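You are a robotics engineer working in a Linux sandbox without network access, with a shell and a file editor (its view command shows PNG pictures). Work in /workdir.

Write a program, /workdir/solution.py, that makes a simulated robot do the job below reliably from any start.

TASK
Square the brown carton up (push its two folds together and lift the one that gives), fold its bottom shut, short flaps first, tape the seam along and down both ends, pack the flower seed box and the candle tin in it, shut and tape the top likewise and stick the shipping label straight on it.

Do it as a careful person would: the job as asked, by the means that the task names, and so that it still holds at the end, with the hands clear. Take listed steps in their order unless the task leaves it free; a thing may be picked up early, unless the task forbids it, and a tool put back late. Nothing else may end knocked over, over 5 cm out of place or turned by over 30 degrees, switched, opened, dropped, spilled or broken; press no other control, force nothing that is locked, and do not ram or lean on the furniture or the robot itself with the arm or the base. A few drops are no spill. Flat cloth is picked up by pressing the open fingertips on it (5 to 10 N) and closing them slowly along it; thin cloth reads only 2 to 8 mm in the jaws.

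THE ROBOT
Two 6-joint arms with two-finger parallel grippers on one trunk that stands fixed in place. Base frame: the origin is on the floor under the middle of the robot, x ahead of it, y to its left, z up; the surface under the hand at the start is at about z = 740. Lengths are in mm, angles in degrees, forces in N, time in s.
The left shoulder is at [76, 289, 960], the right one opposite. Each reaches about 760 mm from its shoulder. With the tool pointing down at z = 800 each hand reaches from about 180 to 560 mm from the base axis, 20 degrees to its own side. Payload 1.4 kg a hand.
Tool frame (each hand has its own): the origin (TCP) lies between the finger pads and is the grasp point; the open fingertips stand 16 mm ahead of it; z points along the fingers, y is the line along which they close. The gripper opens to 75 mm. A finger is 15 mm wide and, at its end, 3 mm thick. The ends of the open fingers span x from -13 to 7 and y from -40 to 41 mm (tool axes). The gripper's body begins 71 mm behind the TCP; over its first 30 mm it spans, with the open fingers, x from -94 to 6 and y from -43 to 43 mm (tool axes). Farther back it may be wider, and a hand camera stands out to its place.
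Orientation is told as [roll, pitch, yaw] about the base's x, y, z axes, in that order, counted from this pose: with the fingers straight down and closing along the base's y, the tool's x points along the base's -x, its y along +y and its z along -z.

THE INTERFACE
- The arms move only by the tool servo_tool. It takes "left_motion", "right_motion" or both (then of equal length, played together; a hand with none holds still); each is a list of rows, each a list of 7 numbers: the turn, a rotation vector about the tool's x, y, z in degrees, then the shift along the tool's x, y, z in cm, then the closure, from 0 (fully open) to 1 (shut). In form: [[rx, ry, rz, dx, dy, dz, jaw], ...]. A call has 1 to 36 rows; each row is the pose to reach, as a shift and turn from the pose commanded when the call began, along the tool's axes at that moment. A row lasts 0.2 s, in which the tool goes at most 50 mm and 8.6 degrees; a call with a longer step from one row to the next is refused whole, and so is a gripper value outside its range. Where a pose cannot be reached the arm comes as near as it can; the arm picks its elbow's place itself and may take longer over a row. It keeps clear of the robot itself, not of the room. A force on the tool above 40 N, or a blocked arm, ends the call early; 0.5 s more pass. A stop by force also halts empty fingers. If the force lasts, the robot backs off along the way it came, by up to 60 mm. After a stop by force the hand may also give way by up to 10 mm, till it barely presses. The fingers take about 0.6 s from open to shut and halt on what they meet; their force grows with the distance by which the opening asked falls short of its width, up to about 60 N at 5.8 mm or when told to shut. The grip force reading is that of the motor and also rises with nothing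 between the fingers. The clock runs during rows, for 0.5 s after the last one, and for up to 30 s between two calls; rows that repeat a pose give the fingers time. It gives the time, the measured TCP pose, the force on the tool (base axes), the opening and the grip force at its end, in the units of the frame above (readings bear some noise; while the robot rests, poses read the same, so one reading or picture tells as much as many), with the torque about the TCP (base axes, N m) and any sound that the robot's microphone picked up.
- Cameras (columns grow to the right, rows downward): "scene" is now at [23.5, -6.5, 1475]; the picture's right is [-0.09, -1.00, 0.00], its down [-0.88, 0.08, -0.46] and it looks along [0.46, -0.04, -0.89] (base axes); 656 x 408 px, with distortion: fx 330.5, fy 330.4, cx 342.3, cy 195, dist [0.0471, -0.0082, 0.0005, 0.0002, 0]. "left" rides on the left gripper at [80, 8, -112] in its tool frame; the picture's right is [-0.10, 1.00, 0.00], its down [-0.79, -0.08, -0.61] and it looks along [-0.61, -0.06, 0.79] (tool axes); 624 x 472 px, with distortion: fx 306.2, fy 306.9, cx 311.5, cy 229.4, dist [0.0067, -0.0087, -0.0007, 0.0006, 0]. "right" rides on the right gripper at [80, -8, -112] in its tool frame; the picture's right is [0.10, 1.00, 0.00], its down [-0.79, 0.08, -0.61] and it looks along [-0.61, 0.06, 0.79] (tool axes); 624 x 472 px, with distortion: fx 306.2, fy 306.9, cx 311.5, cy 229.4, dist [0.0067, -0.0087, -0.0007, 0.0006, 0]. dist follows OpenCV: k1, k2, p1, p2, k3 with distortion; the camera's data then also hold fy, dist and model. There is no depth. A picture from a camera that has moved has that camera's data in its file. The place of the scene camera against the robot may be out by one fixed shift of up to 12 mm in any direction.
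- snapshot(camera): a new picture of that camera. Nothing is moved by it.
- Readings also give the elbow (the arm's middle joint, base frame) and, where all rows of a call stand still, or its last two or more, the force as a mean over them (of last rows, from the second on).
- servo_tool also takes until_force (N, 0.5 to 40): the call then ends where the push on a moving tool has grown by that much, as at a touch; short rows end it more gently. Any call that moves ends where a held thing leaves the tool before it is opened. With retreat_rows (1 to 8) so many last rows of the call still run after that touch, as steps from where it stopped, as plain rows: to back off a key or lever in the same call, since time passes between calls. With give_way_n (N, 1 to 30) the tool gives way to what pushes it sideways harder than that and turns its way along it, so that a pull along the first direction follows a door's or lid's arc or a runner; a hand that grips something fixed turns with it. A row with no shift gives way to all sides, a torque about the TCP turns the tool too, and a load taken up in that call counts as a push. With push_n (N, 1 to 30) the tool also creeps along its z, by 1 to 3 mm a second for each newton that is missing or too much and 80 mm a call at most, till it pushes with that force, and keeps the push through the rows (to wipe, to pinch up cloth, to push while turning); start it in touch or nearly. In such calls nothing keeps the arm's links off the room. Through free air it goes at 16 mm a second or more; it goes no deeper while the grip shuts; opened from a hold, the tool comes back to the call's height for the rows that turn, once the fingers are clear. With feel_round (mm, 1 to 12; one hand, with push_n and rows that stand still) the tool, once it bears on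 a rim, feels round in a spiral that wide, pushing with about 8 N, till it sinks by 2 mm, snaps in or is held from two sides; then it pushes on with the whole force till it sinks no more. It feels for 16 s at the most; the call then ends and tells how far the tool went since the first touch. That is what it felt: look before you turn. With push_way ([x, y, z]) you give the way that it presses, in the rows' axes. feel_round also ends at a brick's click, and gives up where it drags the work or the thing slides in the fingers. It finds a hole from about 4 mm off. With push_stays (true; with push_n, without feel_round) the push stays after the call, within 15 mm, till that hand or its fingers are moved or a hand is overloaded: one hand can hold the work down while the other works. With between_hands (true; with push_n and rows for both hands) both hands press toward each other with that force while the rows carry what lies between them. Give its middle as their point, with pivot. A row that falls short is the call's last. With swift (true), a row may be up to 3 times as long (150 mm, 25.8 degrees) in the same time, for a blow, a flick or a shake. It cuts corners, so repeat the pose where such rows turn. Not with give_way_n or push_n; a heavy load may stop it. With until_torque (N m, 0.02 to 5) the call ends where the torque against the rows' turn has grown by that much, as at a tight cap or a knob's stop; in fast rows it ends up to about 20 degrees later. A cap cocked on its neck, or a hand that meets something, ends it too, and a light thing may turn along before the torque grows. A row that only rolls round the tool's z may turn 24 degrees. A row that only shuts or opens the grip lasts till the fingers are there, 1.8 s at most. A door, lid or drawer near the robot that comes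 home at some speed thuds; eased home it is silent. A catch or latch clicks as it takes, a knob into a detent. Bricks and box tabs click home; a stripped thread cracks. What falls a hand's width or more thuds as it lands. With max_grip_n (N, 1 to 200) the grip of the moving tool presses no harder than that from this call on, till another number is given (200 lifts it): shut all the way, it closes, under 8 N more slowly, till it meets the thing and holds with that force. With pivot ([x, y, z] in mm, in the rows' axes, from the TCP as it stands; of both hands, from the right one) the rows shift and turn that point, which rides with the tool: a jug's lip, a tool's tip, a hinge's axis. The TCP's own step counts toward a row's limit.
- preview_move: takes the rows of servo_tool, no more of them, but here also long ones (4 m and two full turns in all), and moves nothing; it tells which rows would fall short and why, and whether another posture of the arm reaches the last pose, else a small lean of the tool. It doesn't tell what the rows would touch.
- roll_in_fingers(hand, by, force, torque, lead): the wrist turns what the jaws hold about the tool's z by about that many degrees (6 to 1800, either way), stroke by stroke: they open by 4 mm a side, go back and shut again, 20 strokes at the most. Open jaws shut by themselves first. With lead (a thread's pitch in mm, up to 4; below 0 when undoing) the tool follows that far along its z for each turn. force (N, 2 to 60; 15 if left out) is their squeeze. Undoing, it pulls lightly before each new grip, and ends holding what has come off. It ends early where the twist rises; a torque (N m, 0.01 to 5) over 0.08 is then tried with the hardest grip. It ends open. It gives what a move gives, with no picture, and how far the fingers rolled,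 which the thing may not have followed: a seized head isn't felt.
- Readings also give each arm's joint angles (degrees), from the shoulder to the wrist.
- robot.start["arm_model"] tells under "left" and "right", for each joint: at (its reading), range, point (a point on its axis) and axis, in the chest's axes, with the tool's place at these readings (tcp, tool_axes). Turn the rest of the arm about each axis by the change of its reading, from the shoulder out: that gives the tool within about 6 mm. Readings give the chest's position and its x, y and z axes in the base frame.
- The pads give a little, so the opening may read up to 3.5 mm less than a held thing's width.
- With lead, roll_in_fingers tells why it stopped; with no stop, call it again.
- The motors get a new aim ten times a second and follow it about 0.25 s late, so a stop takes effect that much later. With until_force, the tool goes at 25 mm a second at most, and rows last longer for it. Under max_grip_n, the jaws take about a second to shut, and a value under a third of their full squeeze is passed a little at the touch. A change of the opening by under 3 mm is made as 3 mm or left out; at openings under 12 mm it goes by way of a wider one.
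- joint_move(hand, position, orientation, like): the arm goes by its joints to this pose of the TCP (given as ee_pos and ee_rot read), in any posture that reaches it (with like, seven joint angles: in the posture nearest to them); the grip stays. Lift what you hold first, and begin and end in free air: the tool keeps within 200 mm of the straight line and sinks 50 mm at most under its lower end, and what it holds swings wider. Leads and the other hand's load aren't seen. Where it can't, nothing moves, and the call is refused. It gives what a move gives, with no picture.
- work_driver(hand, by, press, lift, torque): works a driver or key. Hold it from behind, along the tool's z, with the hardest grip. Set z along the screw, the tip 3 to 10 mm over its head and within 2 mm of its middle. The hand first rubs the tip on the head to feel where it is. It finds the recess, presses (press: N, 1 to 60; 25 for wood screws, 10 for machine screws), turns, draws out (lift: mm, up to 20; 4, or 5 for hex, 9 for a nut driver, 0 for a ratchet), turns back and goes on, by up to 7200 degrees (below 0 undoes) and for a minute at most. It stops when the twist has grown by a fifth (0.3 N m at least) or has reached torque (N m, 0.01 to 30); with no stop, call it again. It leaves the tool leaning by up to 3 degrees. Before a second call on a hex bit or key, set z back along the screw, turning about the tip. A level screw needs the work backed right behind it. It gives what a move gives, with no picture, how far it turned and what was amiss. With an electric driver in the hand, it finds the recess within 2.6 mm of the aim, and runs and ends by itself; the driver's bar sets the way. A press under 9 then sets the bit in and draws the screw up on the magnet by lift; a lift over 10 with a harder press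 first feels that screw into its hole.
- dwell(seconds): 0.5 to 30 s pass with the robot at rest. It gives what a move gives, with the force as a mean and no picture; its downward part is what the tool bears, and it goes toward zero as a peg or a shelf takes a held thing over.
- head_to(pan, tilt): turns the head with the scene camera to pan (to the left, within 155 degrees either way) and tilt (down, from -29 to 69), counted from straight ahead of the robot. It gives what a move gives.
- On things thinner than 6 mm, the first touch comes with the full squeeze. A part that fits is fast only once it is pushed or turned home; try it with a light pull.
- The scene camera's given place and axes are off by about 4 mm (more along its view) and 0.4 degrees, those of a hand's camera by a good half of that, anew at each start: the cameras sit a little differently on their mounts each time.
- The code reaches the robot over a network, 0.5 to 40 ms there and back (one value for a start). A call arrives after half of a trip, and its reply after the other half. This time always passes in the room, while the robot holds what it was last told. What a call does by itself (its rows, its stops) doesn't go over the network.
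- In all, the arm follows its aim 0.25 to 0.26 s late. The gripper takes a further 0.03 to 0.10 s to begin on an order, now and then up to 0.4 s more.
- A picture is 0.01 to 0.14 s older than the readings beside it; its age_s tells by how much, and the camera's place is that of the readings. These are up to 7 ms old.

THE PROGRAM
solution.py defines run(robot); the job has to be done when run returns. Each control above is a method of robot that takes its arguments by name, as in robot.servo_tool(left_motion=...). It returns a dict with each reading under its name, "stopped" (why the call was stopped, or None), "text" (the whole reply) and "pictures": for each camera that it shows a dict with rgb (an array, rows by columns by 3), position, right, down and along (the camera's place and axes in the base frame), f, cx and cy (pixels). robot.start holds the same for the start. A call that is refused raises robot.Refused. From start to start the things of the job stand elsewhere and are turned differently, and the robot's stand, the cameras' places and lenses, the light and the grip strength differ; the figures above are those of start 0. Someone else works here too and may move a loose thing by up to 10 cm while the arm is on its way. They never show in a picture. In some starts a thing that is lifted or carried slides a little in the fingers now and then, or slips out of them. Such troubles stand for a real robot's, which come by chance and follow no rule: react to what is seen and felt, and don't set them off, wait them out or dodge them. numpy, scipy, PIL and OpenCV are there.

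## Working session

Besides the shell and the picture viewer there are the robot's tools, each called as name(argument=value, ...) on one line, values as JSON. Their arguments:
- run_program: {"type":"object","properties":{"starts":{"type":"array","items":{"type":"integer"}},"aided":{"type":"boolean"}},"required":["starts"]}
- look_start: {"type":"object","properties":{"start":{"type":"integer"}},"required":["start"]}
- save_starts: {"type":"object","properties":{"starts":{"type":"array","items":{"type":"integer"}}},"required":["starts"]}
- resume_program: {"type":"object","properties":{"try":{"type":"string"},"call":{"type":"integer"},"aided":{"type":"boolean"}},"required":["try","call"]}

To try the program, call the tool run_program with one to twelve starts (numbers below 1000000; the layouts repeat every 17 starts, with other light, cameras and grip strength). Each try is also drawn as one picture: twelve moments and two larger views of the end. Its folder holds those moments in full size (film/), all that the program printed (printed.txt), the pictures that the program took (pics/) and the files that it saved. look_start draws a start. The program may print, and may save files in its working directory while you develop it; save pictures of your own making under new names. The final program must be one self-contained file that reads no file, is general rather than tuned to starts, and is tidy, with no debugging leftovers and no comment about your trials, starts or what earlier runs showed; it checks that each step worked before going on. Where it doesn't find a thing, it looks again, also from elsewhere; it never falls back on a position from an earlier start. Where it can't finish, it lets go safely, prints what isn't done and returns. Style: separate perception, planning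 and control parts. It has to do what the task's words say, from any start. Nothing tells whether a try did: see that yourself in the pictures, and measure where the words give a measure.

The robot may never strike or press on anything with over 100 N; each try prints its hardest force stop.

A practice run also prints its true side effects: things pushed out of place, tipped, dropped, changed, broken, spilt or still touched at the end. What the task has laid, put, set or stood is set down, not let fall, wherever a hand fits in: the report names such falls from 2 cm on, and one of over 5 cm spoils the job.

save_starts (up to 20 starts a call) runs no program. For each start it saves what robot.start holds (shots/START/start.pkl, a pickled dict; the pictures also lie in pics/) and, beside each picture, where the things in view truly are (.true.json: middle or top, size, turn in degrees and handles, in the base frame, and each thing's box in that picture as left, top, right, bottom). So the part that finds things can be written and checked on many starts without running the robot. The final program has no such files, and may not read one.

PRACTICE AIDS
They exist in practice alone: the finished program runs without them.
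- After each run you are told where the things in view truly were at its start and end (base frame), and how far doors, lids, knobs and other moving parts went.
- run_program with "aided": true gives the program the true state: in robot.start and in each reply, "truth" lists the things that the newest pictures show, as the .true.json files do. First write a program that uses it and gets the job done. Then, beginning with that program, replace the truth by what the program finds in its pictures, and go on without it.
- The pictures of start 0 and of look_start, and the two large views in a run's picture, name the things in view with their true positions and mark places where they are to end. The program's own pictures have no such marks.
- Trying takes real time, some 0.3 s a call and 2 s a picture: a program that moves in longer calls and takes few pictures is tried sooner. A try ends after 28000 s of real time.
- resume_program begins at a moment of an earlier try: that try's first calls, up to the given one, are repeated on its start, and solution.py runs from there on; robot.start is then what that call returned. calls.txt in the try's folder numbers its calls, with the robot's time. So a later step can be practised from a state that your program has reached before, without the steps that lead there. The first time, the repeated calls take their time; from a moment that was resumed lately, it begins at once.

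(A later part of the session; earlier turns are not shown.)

```bash
cd /workdir && sed -n 236,600p src/e_job.py
```

```text
                  upright=(standing_shape(True), None, (3, 10, 10, 10), 182))

    def __init__(self, robot):
        self.rig = Rig(robot)
        self.items = make_items()
        self.backdrop, self.left_edge = [], self.rig.left.told.foot[1] + 30
        self.feeder = self.gun = self.gun_home = self.table = self.places = self.view = None
        self.state, self.carton, self.clutter = 'flat', None, []
        self.flaps, self.short_leans = (0, 0, 0), (0, 0)
        self.holding, self.rest = {}, dict(PARK)
        self.label_hand, self.label_pressed, self.gun_stowed = None, False, True
        self.squarings = self.strips = self.nudges = self.drags = 0

    def steps(self):
        box, tin = self.items
        return [('look over the table', self.survey), ('calibrate', self.calibrate), ('plan the places', self.plan_places),
                (f'set the {box.name} aside', lambda: self.set_aside(box)), (f'set the {tin.name} aside', lambda: self.set_aside(tin)),
                ('bring the carton within reach', self.fetch), ('calibrate at the work place', self.calibrate),
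                ('square the carton up', self.square), ('stand it bottom up', self.invert),
                ('fold the bottom shut', lambda: self.fold_end(False)), ('tape the bottom', lambda: self.tape_end(False)),
                ('turn the carton over', self.turn_over),
                (f'pack the {box.name}', lambda: self.pack(box)), (f'pack the {tin.name}', lambda: self.pack(tin)),
                ('fold the top shut', lambda: self.fold_end(True)), ('tape the top', lambda: self.tape_end(True)),
                ('stick the label on', self.label)]

    # What is in the way, and looking.

    @property
    def tall(self):
        return [*self.backdrop, wall_block(self.left_edge)]

    def carton_blocks(self):
        if self.carton is None:
            return []
        if self.state == 'flat':
            return [Block(self.carton.frame, (-112, -127, 0), (262, 127, 12))]
        height = self.STATES[self.state][3]
        sides = dict(ajar=(-250, 115), lying=(-115, 115), tumbled=(-80, 80)).get(self.state)
        if sides:
            return [Block(self.carton.frame, (-128, sides[0], 0), (128, sides[1], height))]
        return [carton_block(self.carton.frame, height - 76 * (1 - sincos(min(self.flaps))[1]))]

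    def in_transit(self):
        return [LOW_THINGS, *self.tall, *self.carton_blocks()]

    def fixtures(self):
        return [*self.tall, *feeder_blocks(self.feeder), *gun_blocks(self.gun), *self.clutter, *BODY]

    def at_table(self, but=None):
        loose = [item.block() for item in self.items if item is not but and not item.packed]
        return [*self.fixtures(), *loose]

    def go(self, hand, goal, gap=None, gentle=False):
        """Travels to a pose; the other arm makes way if it has to."""
        try:
            self.rig.travel(hand, goal, self.in_transit(), gap, gentle)
        except OutOfReach:
            self.park(OTHER[hand])
            self.rig.travel(hand, goal, self.in_transit(), gap, gentle)

    def park(self, *hands):
        for hand in sorted(hands or HANDS, key=lambda hand: -self.rig.arm[hand].goal[2, 3]):
            if apart(self.rig.arm[hand].goal, self.rest[hand]) > 40:
                self.view = None
                self.rig.travel(hand, self.rest[hand], self.in_transit(), gentle=self.rig.arm[hand].gripping)

    def overview(self):
        self.park()
        if self.view is None:
            self.view = self.rig.look()
        return self.view

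    def find(self, name, finder, least=0.45):
        """Looks for a thing: from the head as it stands, then with the head turned."""
        seen = finder(self.overview())
        if seen.quality < least:
            for head in (self.HEAD, (12, 56), (-35, 52), (-10, 66)):
                self.rig.robot.head_to(pan=head[0], tilt=head[1])
                seen = finder(self.rig.look())
                if seen.quality >= least:
                    break
            self.rig.robot.head_to(pan=self.HEAD[0], tilt=self.HEAD[1])
            self.view = None
        if seen.quality < least:
            raise NotSeen(f'the {name} is not to be seen')
        return seen

    def fit_carton(self, view, state):
        if state == 'flat':
            return find_flat_carton(view)
        shape, extra, spread, _ = self.STATES[state]
        yaws, extra = (range(-120, 60, 12), (90, *self.flaps)) if extra is None else (range(-48, 49, 12), extra)
        return find_carton(view, shape, self.carton.frame, yaws, extra, spread)

    def observe(self, *states):
        """Finds the carton and tells in which of these states it is."""
        fits = {}

        def finder(view):
            fits.update({state: self.fit_carton(view, state) for state in states})
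            return fits[max(states, key=lambda state: fits[state].pixels * (1.01 if state == self.state else 1))]

        self.carton = self.find('carton', finder)
        self.state = next(state for state in states if fits[state] is self.carton)
        return self.state

    def confirm(self, within=16):
        """With the hands about to touch the carton, checks that it still is where it was seen."""
        seen, view = self.carton, self.rig.look()
        shape = flat_shape if self.state == 'flat' else lambda: self.STATES[self.state][0](*seen.extra)
        if Match(view, shape, seen.frame, 40).share_seen(shape(), seen.frame) < 0.4:
            return
        now = refine(view, shape, seen.frame)
        if now.quality < 0.3 or apart(now.frame, seen.frame) > within:
            raise Trouble('the carton has been moved')

    def approach(self, hand, name, shape, frame, ready, gap):
        """Goes to a pose in a thing's frame and looks at the thing from there; gives the thing's frame."""
        for _ in range(3):
            self.go(hand, frame @ ready, gap)
            self.rig.settle(hand)
            seen = refit(self.rig.look(hand), shape, frame, 60)
            if seen.quality < 0.4 or apart(seen.frame, frame, 0) > 35:
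                break
            if apart(seen.frame, frame) < 18:
                return seen.frame
            frame = seen.frame
        raise Trouble(f'the {name} has been moved')

    def reach_for(self, hand, name, shape, frame, ready, grip, gap):
        """Lowers the open hand round a thing, with a last look before the fingers pass its top; gives the thing's frame."""
        rig, frame = self.rig, self.approach(hand, name, shape, frame, ready, gap)
        way = [frame @ blend(grip, ready, height / (ready[2, 3] - grip[2, 3])) for height in (34, 11, 0)]
        rig.move({hand: way[0]}, 15)
        rig.settle(hand, tries=1)
        seen = refit(rig.look(hand), shape, frame)
        if seen.quality < 0.35 or apart(seen.frame @ grip, frame @ grip, 0) > 12:
            raise Trouble(f'the {name} has been moved')
        for goal in way[1:]:
            rig.move({hand: goal}, 10)
            if rig.arm[hand].lag[2] < -9:
                raise Trouble(f'the {hand} hand has come down on something')
        return frame

    # Getting ready.

    def survey(self):
        self.rig.robot.head_to(pan=self.HEAD[0], tilt=self.HEAD[1])
        self.observe('flat')
        self.find_surroundings()
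        return True

    def find_surroundings(self):
        with suppress(Trouble):
            self.backdrop = poster_blocks(self.find('poster', find_poster, 0.35).frame)
        self.left_edge = max(self.left_edge, find_left_edge(self.overview()))
        rolls = [(find_spare_roll(self.overview(), (0, 150), (600, 999)), 55, 0.4), (find_printer_roll(self.overview()), 85, 0.6)]
        if self.gun is not None:
            rolls.append((find_spare_roll(self.overview(), (0, -999), self.gun[:2, 3] + (110, -80)), 55, 0.6))
        self.clutter = [block for roll, height, least in rolls if roll.quality > least for block in roll_blocks(roll.frame, height)]

    def calibrate(self):
        rig = self.rig
        self.observe('flat')
        before, views = self.carton.frame, []
        for hand in HANDS:
            for goal in viewing_poses(rig.arm[hand], apply(before, (75, 0, 10)), [*self.in_transit(), *BODY], 5):
                try:
                    rig.travel(hand, goal, self.in_transit(), OPENING)
                except OutOfReach:
                    continue
                views.append(rig.look(hand))
            self.park()
        self.observe('flat')
        if apart(self.carton.frame, before) > 4:
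            raise Trouble('the carton has been moved')
        calibration, agreeing = rig.calibration.extended([self.overview(), *views], before)
        if min(agreeing.count(hand) for hand in HANDS) < 3:
            raise Trouble('the pictures of the carton do not agree')
        rig.calibration = calibration
        for arm in rig.arm.values():
            arm.calibrate(calibration)
        self.view.T = calibration.camera(self.view)
        return True

    def plan_places(self):
        self.observe('flat')
        self.feeder = self.find('shipping label', find_feeder, 0.6).frame
        self.gun = self.find('tape gun', find_gun).frame
        for item in self.items:
            item.frame = self.find(item.name, item.find).frame
        self.find_surroundings()
        loose = [apply(item.frame, item.shape()['thing'][0]) for item in self.items]
        self.table = TableMap(self.overview(), [apply(self.carton.frame, flat_shape()['card'][0]), *loose], feeder_blocks(self.feeder)[1])
        self.places = Places(self.rig.arm, self.table, self.fixtures(), self.items)
        return True

    # The two things to be packed.

    def best_grip(self, hand, item, leans, rolls):
        """The best grip with the opening of the jaws for it, and its comfort."""
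        grips = item.grips(leans, rolls)
        options = [[item.frame @ grip, item.frame @ above(grip)] for grip, _, _ in grips]
        obstacles = [TABLE_TOP, *self.at_table(item), *(self.carton_blocks() if self.state != 'flat' else [])]
        costs = [0.05 * lean + 0.3 * abs(roll) + 5 * item.failures_with(grip) for grip, lean, roll in grips]
        for gap in (OPENING, item.size[1] + 15):
            best, ease = best_of(self.rig.arm[hand], options, costs, gap, obstacles)
            if ease > 5:
                break
        return (grips[best][0], gap), ease

    def pick(self, hand, item, grip, gap):
        rig = self.rig
        item.tried.append(item.frame @ grip)
        item.frame = self.reach_for(hand, item.name, item.shape, item.frame, above(grip), grip, gap)
        if not -7.5 < rig.grip(hand, item.force) - item.size[1] < 4.5 + 15 * abs(grip[2, 1]):
            raise Trouble(f'the {item.name} is not between the fingers')
        self.holding[hand], item.tried = (item, grip), []
        rig.arm[hand].carry(carried_balls(grip, item.balls()))
        rig.move({hand: shift(0, 0, 100) @ item.frame @ grip}, 15)

    def release(self, hand, gap):
        self.rig.jaws(hand, gap, 5)
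        self.rig.arm[hand].carry()
        del self.holding[hand]

    def free_spot(self, hand, item, grip):
        """A frame where this grip can set the thing down and the left hand take it again; for that hand, out of the way."""
        taken = [*self.carton_blocks(), *(other.block() for other in self.items if other is not item and not other.packed)]
        least, liked = (self.places.busy_to + 25, (360, 220)) if hand == 'left' else (-40, (380, 60))
        spots = [vec(x, y, TABLE) for x in range(240, 541, 20) for y in np.arange(least, 420, 20)]
        spots = [p for p in spots if min(block.distance(p) for block in taken) > 75]
        spots = sorted(spots, key=lambda p: 0.1 * math.dist(p[:2], liked) - min(self.table.room(p[None])[0], 60))[:40]
        frames = np.array([on_table(p[0], p[1], yaw) for p in spots for yaw in range(-180, 180, 20)])
        obstacles, balls = [TABLE_TOP, *self.fixtures(), *taken], hand_balls(OPENING)
        down = comfort(self.rig.arm[hand], frames @ grip, balls, obstacles)
        later_grips = item.grips([item.lean], [0])[::3 if len(item.headings) > 2 else 1]
        again = np.max([comfort(self.rig.left, frames @ later, balls, obstacles) for later, _, _ in later_grips], 0)
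        room = np.minimum(self.table.room(frames[:, :3, 3]), 60)
        return frames[np.argmax(2 * np.minimum(down, 10) + 2 * np.minimum(again, 10) + 0.5 * room - 0.002 * np.arange(len(frames)))]

    def put_down(self, hand):
        rig = self.rig
        item, grip = self.holding[hand]
        spot = self.free_spot(hand, item, grip)
        self.go(hand, shift(0, 0, 90) @ spot @ grip, gentle=True)
        rig.move({hand: shift(0, 0, 15) @ spot @ grip}, 15)
        rig.settle(hand)
        rig.move({hand: shift(0, 0, -1) @ spot @ grip}, 5)
        self.release(hand, OPENING)
        item.frame = spot
        rig.move({hand: shift(0, 0, 80) @ spot @ grip}, 20)

    def best_hand(self, item):
        """The hand that best takes a thing in any way, with its grip and comfort."""
        choices = {hand: self.best_grip(hand, item, range(0, 51, 10), (0, -10, 10, -20, 20)) for hand in HANDS}
        hand = 'left' if choices['left'][1] > min(choices['right'][1], 4) - 1 else 'right'
        return hand, *choices[hand]

    def move_item(self, item):
        """Takes a thing to a free spot; where it lies too near the standing carton, that makes room first."""
        if self.state == 'upright' and carton_room([self.carton.frame], [item.block()]) < 60:
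            self.lead(away_from(self.carton.frame, item.block(), self.at_table(item)))
            self.observe('upright')
            item.frame = self.find(item.name, item.find).frame
        hand, grip, _ = self.best_hand(item)
        self.pick(hand, item, *grip)
        self.put_down(hand)

    def set_aside(self, item):
        item.frame = self.find(item.name, item.find).frame
        if item.frame[1, 3] > self.places.busy_to and self.best_grip('left', item, [item.lean], [0])[1] > 5:
            return True
        self.move_item(item)
        return False

    def in_carton(self, frame):
        return np.all(np.abs(apply(inv(self.carton.frame), frame[:3, 3])[:2]) < (125, 95))

    def pack(self, item):
        rig = self.rig
        self.observe('upright')
        seen = item.find(self.overview())
        if seen.quality > 0.5:
            item.packed = self.in_carton(seen.frame)
        if item.packed:
            return True
        if not self.relocate(self.places.top_across):
            return False
        item.frame = self.find(item.name, item.find).frame
        grip, ease = self.best_grip('left', item, [item.lean], [0])
        if ease < 2:
            self.move_item(item)
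            return False
        self.pick('left', item, *grip)
        way = [reach_in(facing(self.carton.frame, -90), *point) for point in item.way]
        self.go('left', way[0], gentle=True)
        rig.settle('left')
        self.confirm()
        for goal in way[1:]:
            rig.move(dict(left=goal), 10, 3)
            if rig.held_up('left', 18):
                raise Trouble(f'the {item.name} does not go in')
        self.release('left', item.size[1] + 7)
        item.packed = True
        rig.move(dict(left=way[-2::-1]), 12, 3)
        return False

    # From a flat carton to a tube that stands bottom up.

    def ready_to_square(self, frame):
        room = comfort(self.rig.right, lift_pose(frame, 275, 0), hand_balls(7), self.at_table())
        return apart(frame, self.places.flat, 200) < (32 if room > 1 else 12)

    def fetch(self):
        self.observe('flat')
        if self.ready_to_square(self.carton.frame):
            return True
        self.drag_flat(self.carton.frame, 0)
        return False

    def drag_flat(self, start, height):
        """Presses the carton flat with the fingertips and drags it to its place, keeping away from the back of the table."""
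        rig, goal = self.rig, self.places.flat
        touches = plan_drag(rig.arm, start, goal, self.at_table())

        def at(frame, z):
            return {hand: drag_pose(rig.arm[hand], frame, spot, z, pitch) for hand, (spot, pitch) in touches.items()}

        if len(touches) == 1:
            goal = pose(blend(start, goal, 0.45)[:3, 3], start[:3, :3])
            way = line(start, goal, 10)
        else:
            beyond = blend(start, goal, 1 + min(12 / apart(start, goal, 0), 1.2))
            near, far = sorted((start, beyond), key=lambda frame: frame[0, 3])
            bend = blend(on_table(near[0, 3], far[1, 3], yaw_of(goal)), near, 0.25)
            way = line(start, bend, 10, 2.5) + line(bend, beyond, 10, 2.5)
        for hand, ready in at(start, height + 60).items():
            self.go(hand, ready, 0)
        rig.move(at(start, height + 22), 15)
        rig.settle(*touches)
        self.confirm(25)
        rig.move(at(start, 8), 8, rows=4, push=dict.fromkeys(touches, -(8 - 2 * len(touches)) * Z))
        rig.play({hand: [at(frame, 8)[hand] for frame in way] for hand in touches})
        rig.press(2, **dict.fromkeys(touches, 0 * Z))
        self.state, self.carton.frame = 'flat', goal
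        rig.move(at(goal, 70), 20)

    def square(self):
        self.observe('flat', 'lying')
        if self.squarings and (self.state == 'flat' or self.carton.quality < 0.8):
            self.observe('ajar', 'lying')
        flat, corner = (self.carton.frame, 0.0) if self.state == 'flat' else (self.carton.frame @ spin(-90), self.carton.extra[0])
        if corner > 80:
            self.state = 'lying'
            return True
        if corner < 50 and not self.ready_to_square(flat):
            self.drag_flat(flat, SHORT * sincos(corner)[0])
            return False
        squaring = Squaring(self.rig, flat, corner, plan_stop(self.rig.left, flat, [*self.at_table(), overhang_block(self.feeder)]))
        for hand, ready in squaring.ready(45).items():
            self.go(hand, ready, squaring.gaps[hand])
        self.rig.move(squaring.ready(0), 15)
        self.rig.settle(*HANDS)
        self.confirm()
```

View /workdir/runs/150_start214/film.png

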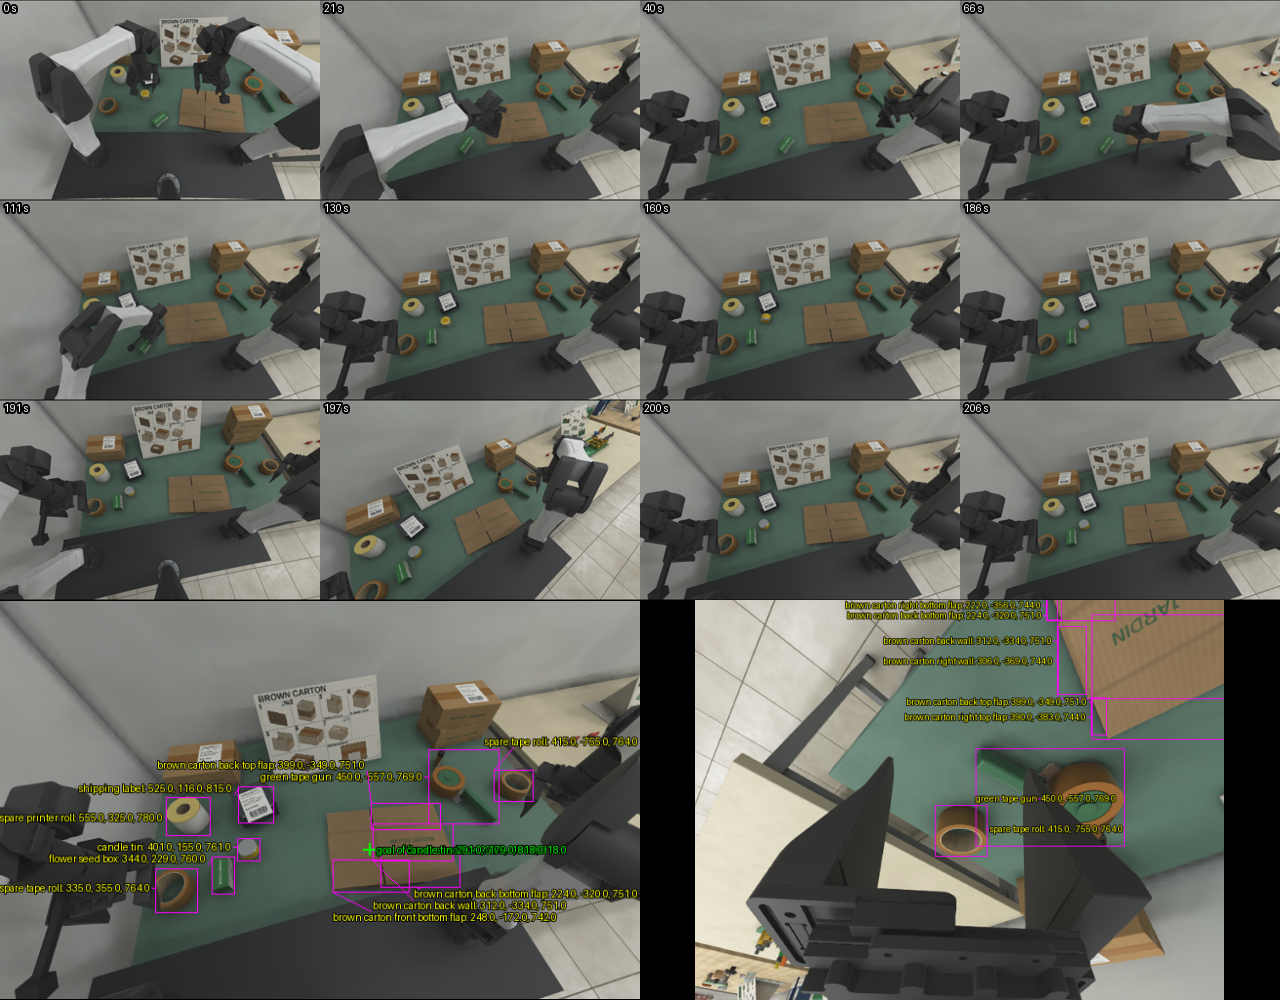

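```bash
cd /workdir && sed -n 600,775p src/e_job.py; tail -45 runs/150_start214/calls.txt
```

```text
        self.confirm()
        self.squarings += 1
        squaring.push_folds(15 if self.squarings == 1 else 19)
        squaring.lift()
        self.state, self.carton.frame = 'lying', flat @ spin(90)
        squaring.bend_over()
        return False

    def tip_up(self, goal, far, height):
        """Pinches the upper flap and tips the carton onto its far end; the flap stays in the hand."""
        rig = self.rig
        tipping = Tipping(self.carton.frame, goal, far, height)
        self.go('right', flap_ready(tipping.frame, height, 55), 45)
        rig.move(dict(right=flap_ready(tipping.frame, height, 7)))
        rig.settle('right')
        self.confirm()
        rig.move(dict(right=[flap_ready(tipping.frame, height, 7, 55), tipping.at(0)]), 15)
        if not 1.5 < rig.grip('right', 15) < 7:
            raise Trouble('the flap is not between the fingers')
        rig.play(dict(right=[tipping.at(share) for share in np.linspace(0, 1, 25)[1:]]))
        rig.move(dict(right=shift(0, 0, -20) @ tipping.at(1)), 4)

    def leave_flap(self, hand):
        arm = self.rig.arm[hand]
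        self.rig.jaws(hand, 25)
        self.rig.move({hand: off_flap(arm, arm.goal, [*self.tall, *BODY])}, 20)

    def invert(self):
        if self.observe('lying', 'inverted') == 'inverted':
            return True
        self.tip_up(self.places.bottom_across @ spin(90), LONG_TIP, SHORT + CARD / 2)
        self.state, self.carton.frame = 'inverted', self.places.bottom_across
        self.leave_flap('right')
        return False

    # Shutting an end.

    @property
    def leans(self):
        """How far the two long flaps were last seen to lean in."""
        return [angle if abs(angle) > 7 else 0.0 for angle in self.carton.extra[2:]]

    def relocate(self, place, within=22):
        """Tells whether the carton is at a place; if not, takes it there, aiming past it once it has fallen short."""
        start = self.carton.frame
        place = facing(place, yaw_of(start))
        off = apart(start, place)
        if off < within + 6 * np.clip(self.nudges - 1, 0, 4):
            self.nudges = 0
            return True
        goal = blend(start, place, 1 + min(self.nudges, 1) * 14 / off)
        self.slide(goal) if min(self.leans) > STANDING else self.lead(goal)
        self.nudges += 1
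        return False

    def lead(self, place):
        """Leads the carton over the table by a standing flap."""
        rig, tall = self.rig, [*self.tall, *BODY]
        grips = flap_grips(self.state == 'upright', self.leans)
        hand, grip, way = plan_lead(rig.arm, self.carton.frame, place, grips, tall, self.at_table())
        self.go(hand, off_flap(rig.arm[hand], way[0] @ grip, tall), 35)
        rig.settle(hand)
        self.confirm()
        rig.move({hand: way[0] @ grip}, 15)
        if not 1.5 < rig.grip(hand, 15) < 7:
            raise Trouble('the flap is not between the fingers')
        self.draw(hand, way)

    def draw(self, hand, way):
        """Takes the carton along a way by the flap that the hand holds, and lets go."""
        rig, arm = self.rig, self.rig.arm[hand]
        self.carton.frame = way[-1]
        rig.play({hand: list(way @ inv(way[0]) @ arm.goal)})
        self.leave_flap(hand)

    def slide(self, goal):
        """Slides the carton by its folded long flaps; untaped, they press on the fingers by their own spring."""
        rig, start = self.rig, facing(self.carton.frame, yaw_of(goal))
        hand, hold = plan_slide(rig.arm, start, goal, SHUT_TOP[self.state == 'upright'], [*self.tall, *BODY])
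        self.go(hand, shift(0, 0, 75) @ start @ hold, OPENING)
        rig.settle(hand)
        self.confirm()
        down = np.interp(min(self.leans), (58, 75), (0, -9)) * Z
        rig.move({hand: start @ hold}, 8)
        rig.press(**{hand: down})
        rig.press(**{hand: down + 3 * (goal[:3, 3] - start[:3, 3]) / max(apart(goal, start, 0), 30)})
        rig.move({hand: goal @ hold}, 8, 3)
        rig.move({hand: shift(0, 0, 6) @ goal @ hold}, rows=4, push={hand: 0 * Z})
        self.carton.frame = goal
        rig.move({hand: shift(0, 0, 75) @ goal @ hold}, 15)

    def bend(self, fold, **roles):
        """Pushes flaps over step by step, harder where a hand stays behind; gives the angle at which they stuck, if they did."""
        rig = self.rig
        fold.roles.update(roles)
        pushing = [hand for hand in HANDS if fold.roles[hand] == 'push']
        for mark in (-8, 0):
            rig.move({hand: fold.at(hand, mark) for hand in HANDS}, 12, rows=2, gaps={hand: fold.gap(hand, mark) for hand in HANDS},
                     push=fold.balanced(dict.fromkeys(pushing, 0 * Z)))
        pushes = {hand: (4.5 if fold.short else 7) * fold.way(hand, 0) for hand in pushing}
        for begin, end in zip(fold.marks, fold.marks[1:]):
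            marks = np.linspace(begin, end, int((end - begin) / 5) + 1)[1:]
            ways = {hand: fold.way(hand, end) for hand in pushing}
            pushes = {hand: rotv(SIDE[hand] * (end - begin) * fold.frame[:3, 0]) @ pushes[hand] for hand in pushing}
            paths, gaps = ({hand: [part(hand, mark) for mark in marks] for hand in HANDS} for part in (fold.at, fold.gap))
            rig.play(paths, gaps, fold.balanced(pushes))
            rig.insist(ways, 9 if fold.short or end < 30 else 12, fold.balanced)
            pushes = {hand: rig.arm[hand].push for hand in pushing}
            behind = max(rig.arm[hand].lag @ ways[hand] for hand in pushing)
            if behind > (22 if end > 150 else 14):
                back = {hand: fold.at(hand, min(end - behind, 35)) for hand in HANDS}
                rig.move(back, 8, rows=5, gaps=dict.fromkeys(pushing, 35), push=dict.fromkeys(HANDS, 0 * Z))
                rig.move({hand: shift(0, 0, 50 if hand in pushing else 75) @ back[hand] for hand in HANDS}, 12)
                return end - behind

    def fold(self, short, upright, leans):
        """Folds the short flaps together or the long ones in turn, and holds them a while, as the creases set slowly.

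        Tells whether it did, and how far the flaps should lean now.
        """
        rig = self.rig
        fold, plain = Folding(self.carton.frame, short, upright, leans), Folding(self.carton.frame, short, upright)
        for hand in HANDS[::-1]:
            self.go(hand, fold.ready(hand), fold.gap(hand, -15))
        rig.settle(*HANDS, tries=1)
        self.confirm()
        rig.move({hand: fold.at(hand, -12) for hand in HANDS})
        rig.settle(*HANDS)
        second, first = sorted(HANDS, key=fold.leans.get)
        for roles in [{}] if short else [{second: 'back'}, {first: 'hold', second: 'push'}]:
            stuck = self.bend(fold, **roles)
            if stuck is not None:
                return False, [max(0.6 * (fold.touch(hand, stuck)[0] - 8), fold.leans[hand]) for hand in HANDS]
        rig.dwell(20 if short else 6)
        rig.play({hand: [plain.at(hand, mark) for mark in np.linspace(fold.marks[-1], 70, 9)[1:]] for hand in HANDS},
                 dict.fromkeys(HANDS, 10), dict.fromkeys(HANDS, 0 * Z))
        rig.move({hand: plain.ready(hand) for hand in HANDS}, 20)
        return True, (70, 70) if short else (48, 48)

    def fold_end(self, upright):
        self.observe('upright' if upright else 'inverted')
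        if self.flaps[0] and abs(yaw_of(self.carton.frame)) < 45:
            self.carton.extra[2:] = long_flap_angles(self.overview(), self.carton, upright)
        places = self.places
        across, along = (places.top_across, places.top_along) if upright else (places.bottom_across, places.bottom_along)
        if min(self.flaps) > 45 and min(self.leans) > 35:
            self.short_leans, self.strips, self.rig.sounds = (0, 0), 0, []
            return True
        if not self.flaps[0]:
            if self.relocate(across):
                done, self.short_leans = self.fold(True, upright, np.minimum(self.short_leans, 70))
                self.flaps = (88 * done, 0, 0)
        elif self.relocate(along):
            _, leans = self.fold(False, upright, self.leans)
            self.flaps = (88, *leans) if max(leans) > 10 else (0, 0, 0)
        return False

    def gun_stop(self):
        """The place beside the carton where the gun is turned upright and level again."""
        return on_table(390, self.carton.frame[1, 3] - 250, 0)

    def round_gun(self):
        return [*self.tall, *self.carton_blocks(), *BODY]

    def gun_ease(self, frames):
        return comfort(self.rig.right, shift(0, 0, 35) @ np.array(frames) @ GUN_GRIP, GUN_IN_HAND, self.round_gun())

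    def gun_way(self):
        """Hand poses that carry the gun level and low from its place toward the carton."""
        frames = np.array([self.gun_home, *line(self.gun_home, self.gun_stop(), 12, 2)])
        ease = self.gun_ease(frames)
        return list(shift(0, 0, 35) @ frames[:1 + np.argmax(np.r_[ease[1:] < min(ease[0], 6) - 1, True])] @ self.holding['right'][1])

    def handy_near(self, gun):
        """The frame next to this one in which the gun is easiest to take."""
        steps = np.array(list(product((-18, 0, 18), (-18, 0, 18), range(-16, 17, 8))), float)
140 170.7 s preview_move
141 171.6 s servo_tool
142 171.6 s preview_move
143 174.9 s servo_tool
144 174.9 s preview_move
145 178.1 s servo_tool
146 178.8 s joint_move
147 178.8 s preview_move
148 180.7 s servo_tool
149 180.7 s preview_move
150 182.0 s servo_tool
151 182.0 s preview_move
152 183.7 s servo_tool
153 183.7 s preview_move
154 186.1 s servo_tool
155 186.1 s snapshot
156 187.1 s head_to
157 187.1 s snapshot
158 188.4 s head_to
159 188.4 s snapshot
160 190.0 s head_to
161 190.0 s snapshot
162 191.4 s head_to
163 191.4 s snapshot
164 192.5 s head_to
165 192.6 s snapshot
166 193.6 s head_to
167 193.6 s snapshot
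168 194.9 s head_to
169 194.9 s snapshot
170 196.5 s head_to
171 196.5 s snapshot
172 197.8 s head_to
173 197.8 s snapshot
174 199.0 s head_to
175 199.0 s snapshot
176 200.1 s head_to
177 200.1 s snapshot
178 201.4 s head_to
179 201.4 s snapshot
180 203.0 s head_to
181 203.0 s snapshot
182 204.3 s head_to
183 204.3 s snapshot
184 205.5 s head_to
```

```bash
cd /workdir && grep -n "^def \|^class " src/b_perception.py && sed -n 1,135p src/b_perception.py; ls runs/150_start214/pics | grep png | tail -30
```

```text
10:def sample(image, px, outside=np.nan):
19:def without_cast(rgb):
26:class View:
127:def carton_solids(corner=90.0, upper=(0, 0, 0, 0), lower=(0, 0, 0, 0)):
147:def flat_shape():
151:def lying_shape(corner=90.0):
158:def standing_shape(taped):
166:def tumbled_shape():
172:def box_shape():
178:def tin_shape():
182:def spare_roll_shape():
186:def printer_roll_shape():
190:def gun_shape():
197:def handle_shape():
201:def turned_gun(R, roll_at):
208:def flipped_gun_shape():
214:def standing_gun(R):
219:def gun_on_roll_shape():
224:def gun_on_roller_shape():
229:def label_shape(height):
233:def feeder_shape():
239:class Match:
282:class Seen:
289:def refine(view, shape, frame, extra=(), spread=(), margin=40.0):
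308:def refit(view, shape, frame, margin=40.0):
316:def probes(solids):
326:def promise(view, layers, frames):
332:def search(view, shape, frames):
345:def around(places, reach, step, yaws):
352:def find_carton(view, shape, near, yaws, extra, spread):
366:def gap_darkness(view, frame, hinge, across):
377:def long_flap_angles(view, carton, taped):
392:def find_box(view):
396:def find_tin(view):
400:def find_gun(view):
411:def find_spare_roll(view, low, high):
416:def find_printer_roll(view):
420:def find_feeder(view):
426:def find_label(view, feeder):
437:def find_roller(view, empty, gun):
452:def find_poster(view):
468:def find_left_edge(view):
475:def tape_length(view, carton, top):
486:def open_above(view, carton):
492:class TableMap:
523:def flat_outline():
547:def flat_edges(view, camera, carton, reach):
555:def flat_misfit(view, camera, carton, edges):
560:def find_flat_carton(view):
575:def find_fingertips(views):
591:class Sighting:
616:class Calibration:
# ====================================================================================== perception

LONG, SHORT, CARD = 223.0, 153.0, 3.5
SHORT_HINGE, LONG_HINGE, SHORT_TIP, LONG_TIP = 47.0, 50.5, 124.0, 127.0
CLOSED_END = LONG_HINGE + CARD / 2
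ROLLER = vec(141, -51, 28)
FEEDER_TOP = 75.0


def sample(image, px, outside=np.nan):
    """Bilinear values of a float image at pixel positions (..., 2)."""
    flat = np.asarray(px, np.float32).reshape(-1, 2)
    grid = np.vstack([flat, np.zeros((-len(flat) % 1024, 2), np.float32)]).reshape(-1, 1024, 2)
    out = cv2.remap(image, grid[..., 0], grid[..., 1], cv2.INTER_LINEAR,
                    borderMode=cv2.BORDER_CONSTANT, borderValue=outside)
    return out.ravel()[:len(flat)].reshape(np.shape(px)[:-1])


def without_cast(rgb):
    """Takes out a camera's colour cast; at its lower edge each camera sees the grey robot."""
    height, width, _ = rgb.shape
    grey = rgb[int(0.85 * height):, int(0.35 * width):int(0.65 * width)].reshape(-1, 3) + 1
    return rgb / np.median(grey / grey[:, 1:2], 0)


class View:
    """A picture with its camera: projects points, casts rays and tells what its pixels look like."""

    def __init__(self, picture, name, tool=None):
        self.name, self.tool = name, tool
        self.rgb = np.ascontiguousarray(picture['rgb'], np.uint8)
        self.K = np.array([[picture['f'], 0, picture['cx']], [0, picture.get('fy', picture['f']), picture['cy']], [0, 0, 1.0]])
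        self.dist = np.array(picture.get('dist', np.zeros(5)), float)
        U, _, Vt = np.linalg.svd(np.column_stack([picture['right'], picture['down'], picture['along']]))
        self.T = self.told = pose(picture['position'], U @ Vt)
        self.smooth = without_cast(cv2.GaussianBlur(self.rgb.astype(np.float32), (0, 0), 0.7))
        r, g, _ = np.moveaxis(self.smooth, -1, 0)
        self.warm = (r - g) / (r + g + 10)
        self.hidden = np.zeros(self.warm.shape, np.uint8)

    @cached_property
    def tones(self):
        """Redness, blueness and brightness on a log scale, counted from those of the green table."""
        r, g, b = np.moveaxis(np.log(self.smooth + 4), -1, 0)
        tones = np.stack([r - g, b - g, g])
        table = (np.abs(tones[0] + 0.23) < 0.1) & (np.abs(tones[1] + 0.12) < 0.08) & (g > 3.8)
        usual = np.median(tones[:, table], axis=1) if table.sum() > 3000 else vec(-0.22, -0.12, 4.6)
        return (tones - usual[:, None, None]).astype(np.float32)

    @cached_property
    def maps(self):
        """For each kind of surface, from -1 where a pixel is not of it to 1 where it is; 0 where the robot hides it."""
        red, blue, light = self.tones
        brown = 0.35 * red - 0.94 * blue
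        tint = np.hypot(red, blue)
        neutral = 1.6 - np.hypot(red - 0.24, blue - 0.09) / 0.14
        paper = cv2.morphologyEx(light, cv2.MORPH_CLOSE, np.ones((5, 5) if self.name == 'scene' else (9, 9), np.uint8))
        shaded = np.where((light < -1.0) & (red > 0.2), 0.55, 0)
        shares = dict(card=np.maximum(np.minimum(red / 0.45, brown / 0.3), shaded), thing=tint / 0.23, table=1 - tint / 0.23,
                      green=np.minimum(-red / 0.12, -blue / 0.14), yellow=(-blue - 0.2) / 0.8, grey=neutral,
                      pale=np.minimum(paper / 0.55, neutral + 0.5), dark=np.minimum(-light / 0.55, neutral + 0.3))
        return {name: np.float32(np.clip(5 * share - 2.5, -1, 1) * (self.hidden == 0)) for name, share in shares.items()}

    def hide(self, solids):
        for solid in solids:
            ahead = solid[(solid - self.T[:3, 3]) @ self.T[:3, 2] > 20]
            if len(ahead) > 2:
                cv2.fillConvexPoly(self.hidden, cv2.convexHull(self.project(ahead).round().astype(np.int32)), 1)

    def without(self, solids):
        """A copy in which these solids are blanked too."""
        view = copy.copy(self)
        view.hidden = self.hidden.copy()
        view.hide(solids)
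        view.maps = {kind: image * (view.hidden == 0) for kind, image in self.maps.items()}
        return view

    def project(self, points, T=None):
        T = self.T if T is None else T
        c = (np.asarray(points, float) - T[:3, 3]) @ T[:3, :3]
        z = np.maximum(c[..., 2], 1.0)
        x, y = c[..., 0] / z, c[..., 1] / z
        r2 = np.minimum(x * x + y * y, 4.0)
        k1, k2, p1, p2, k3 = self.dist
        g = 1 + r2 * (k1 + r2 * (k2 + r2 * k3))
        xd = x * g + 2 * p1 * x * y + p2 * (r2 + 2 * x * x)
        yd = y * g + p1 * (r2 + 2 * y * y) + 2 * p2 * x * y
        return np.stack([self.K[0, 0] * xd + self.K[0, 2], self.K[1, 1] * yd + self.K[1, 2]], -1)

    def on_level(self, px, height):
        """Where the rays of these pixels are at that height over the table."""
        flat = cv2.undistortPoints(np.asarray(px, float).reshape(-1, 1, 2), self.K, self.dist).reshape(-1, 2)
        rays = np.c_[flat, np.ones(len(flat))] @ self.T[:3, :3].T
        return self.T[:3, 3] + rays * ((TABLE + height - self.T[2, 3]) / np.minimum(rays[:, 2], -1e-3))[:, None]

    def read(self, kind, points):
        return sample(self.maps[kind], self.project(points), 0)

    def blobs(self, kind, height, least):
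        """Middles of the patches of one kind that are at least that wide, taken to lie at that height."""
        mask = cv2.morphologyEx((self.maps[kind] > 0).astype(np.uint8), cv2.MORPH_CLOSE, np.ones((5, 5), np.uint8))
        _, _, stats, centres = cv2.connectedComponentsWithStats(mask)
        places = self.on_level(centres, height)
        widths = np.sqrt(stats[:, cv2.CC_STAT_AREA]) * ((places - self.T[:3, 3]) @ self.T[:3, 2]) / self.K[0, 0]
        near = (np.abs(places[:, 0] - 500) < 350) & (np.abs(places[:, 1] + 100) < 850)
        return places[1:][((widths > least) & near)[1:]]

    def normals(self, points, along, outward, T):
        """Pixel positions of edge points and the unit normals of their edges in the picture."""
        p = self.project(points, T)
        t = self.project(points + along, T) - p
        n = np.c_[t[:, 1], -t[:, 0]] / (np.linalg.norm(t, axis=1)[:, None] + 1e-9)
        return p, n * np.sign(((self.project(points + outward, T) - p) * n).sum(1))[:, None]

    def card_edges(self, p, n, reach):
        """Where brown card meets the green table along each normal; and which were found."""
        s = np.arange(-reach - 2.5, reach + 2.6, 0.5)
        warm = np.nan_to_num(sample(self.warm, p[:, None] + n[:, None] * s[:, None]))
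        fall = (warm[:, 4:-6] - warm[:, 6:-4]) * ((warm[:, :-10] > 0.05) & (warm[:, 10:] < -0.04))
        weight = np.maximum(fall, 0) * (np.abs(np.arange(fall.shape[1]) - fall.argmax(1)[:, None]) <= 3)
        off = (weight * s[5:-5]).sum(1) / np.maximum(weight.sum(1), 1e-9)
        return p + n * off[:, None], fall.max(1) > 0.02


# Shapes: each gives, for the kinds of surface that it shows, convex solids in a frame on the table.

def carton_solids(corner=90.0, upper=(0, 0, 0, 0), lower=(0, 0, 0, 0)):
    """Walls and flaps about the carton's middle, x along its long side; flaps from the +x wall on, to the left."""
    s, c = sincos(corner)
    along, across = LONG / 2 * X, SHORT / 2 * vec(c, s, 0)
    posts = [along - across, along + across, across - along, -along - across]
    solids = []
    for i in range(4):
        a, b = posts[i], posts[(i + 1) % 4]
        way = unit(b - a)
030_left.png
039_right.png
044_right.png
049_right.png
054_right.png
059_right.png
062_scene.png
067_left.png
074_left.png
104_scene.png
112_left.png
119_left.png
141_scene.png
149_left.png
156_left.png
175_scene.png
177_scene.png
179_scene.png
181_scene.png
183_scene.png
185_scene.png
187_scene.png
189_scene.png
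191_scene.png
193_scene.png
195_scene.png
197_scene.png
199_scene.png
201_scene.png
203_scene.png
```

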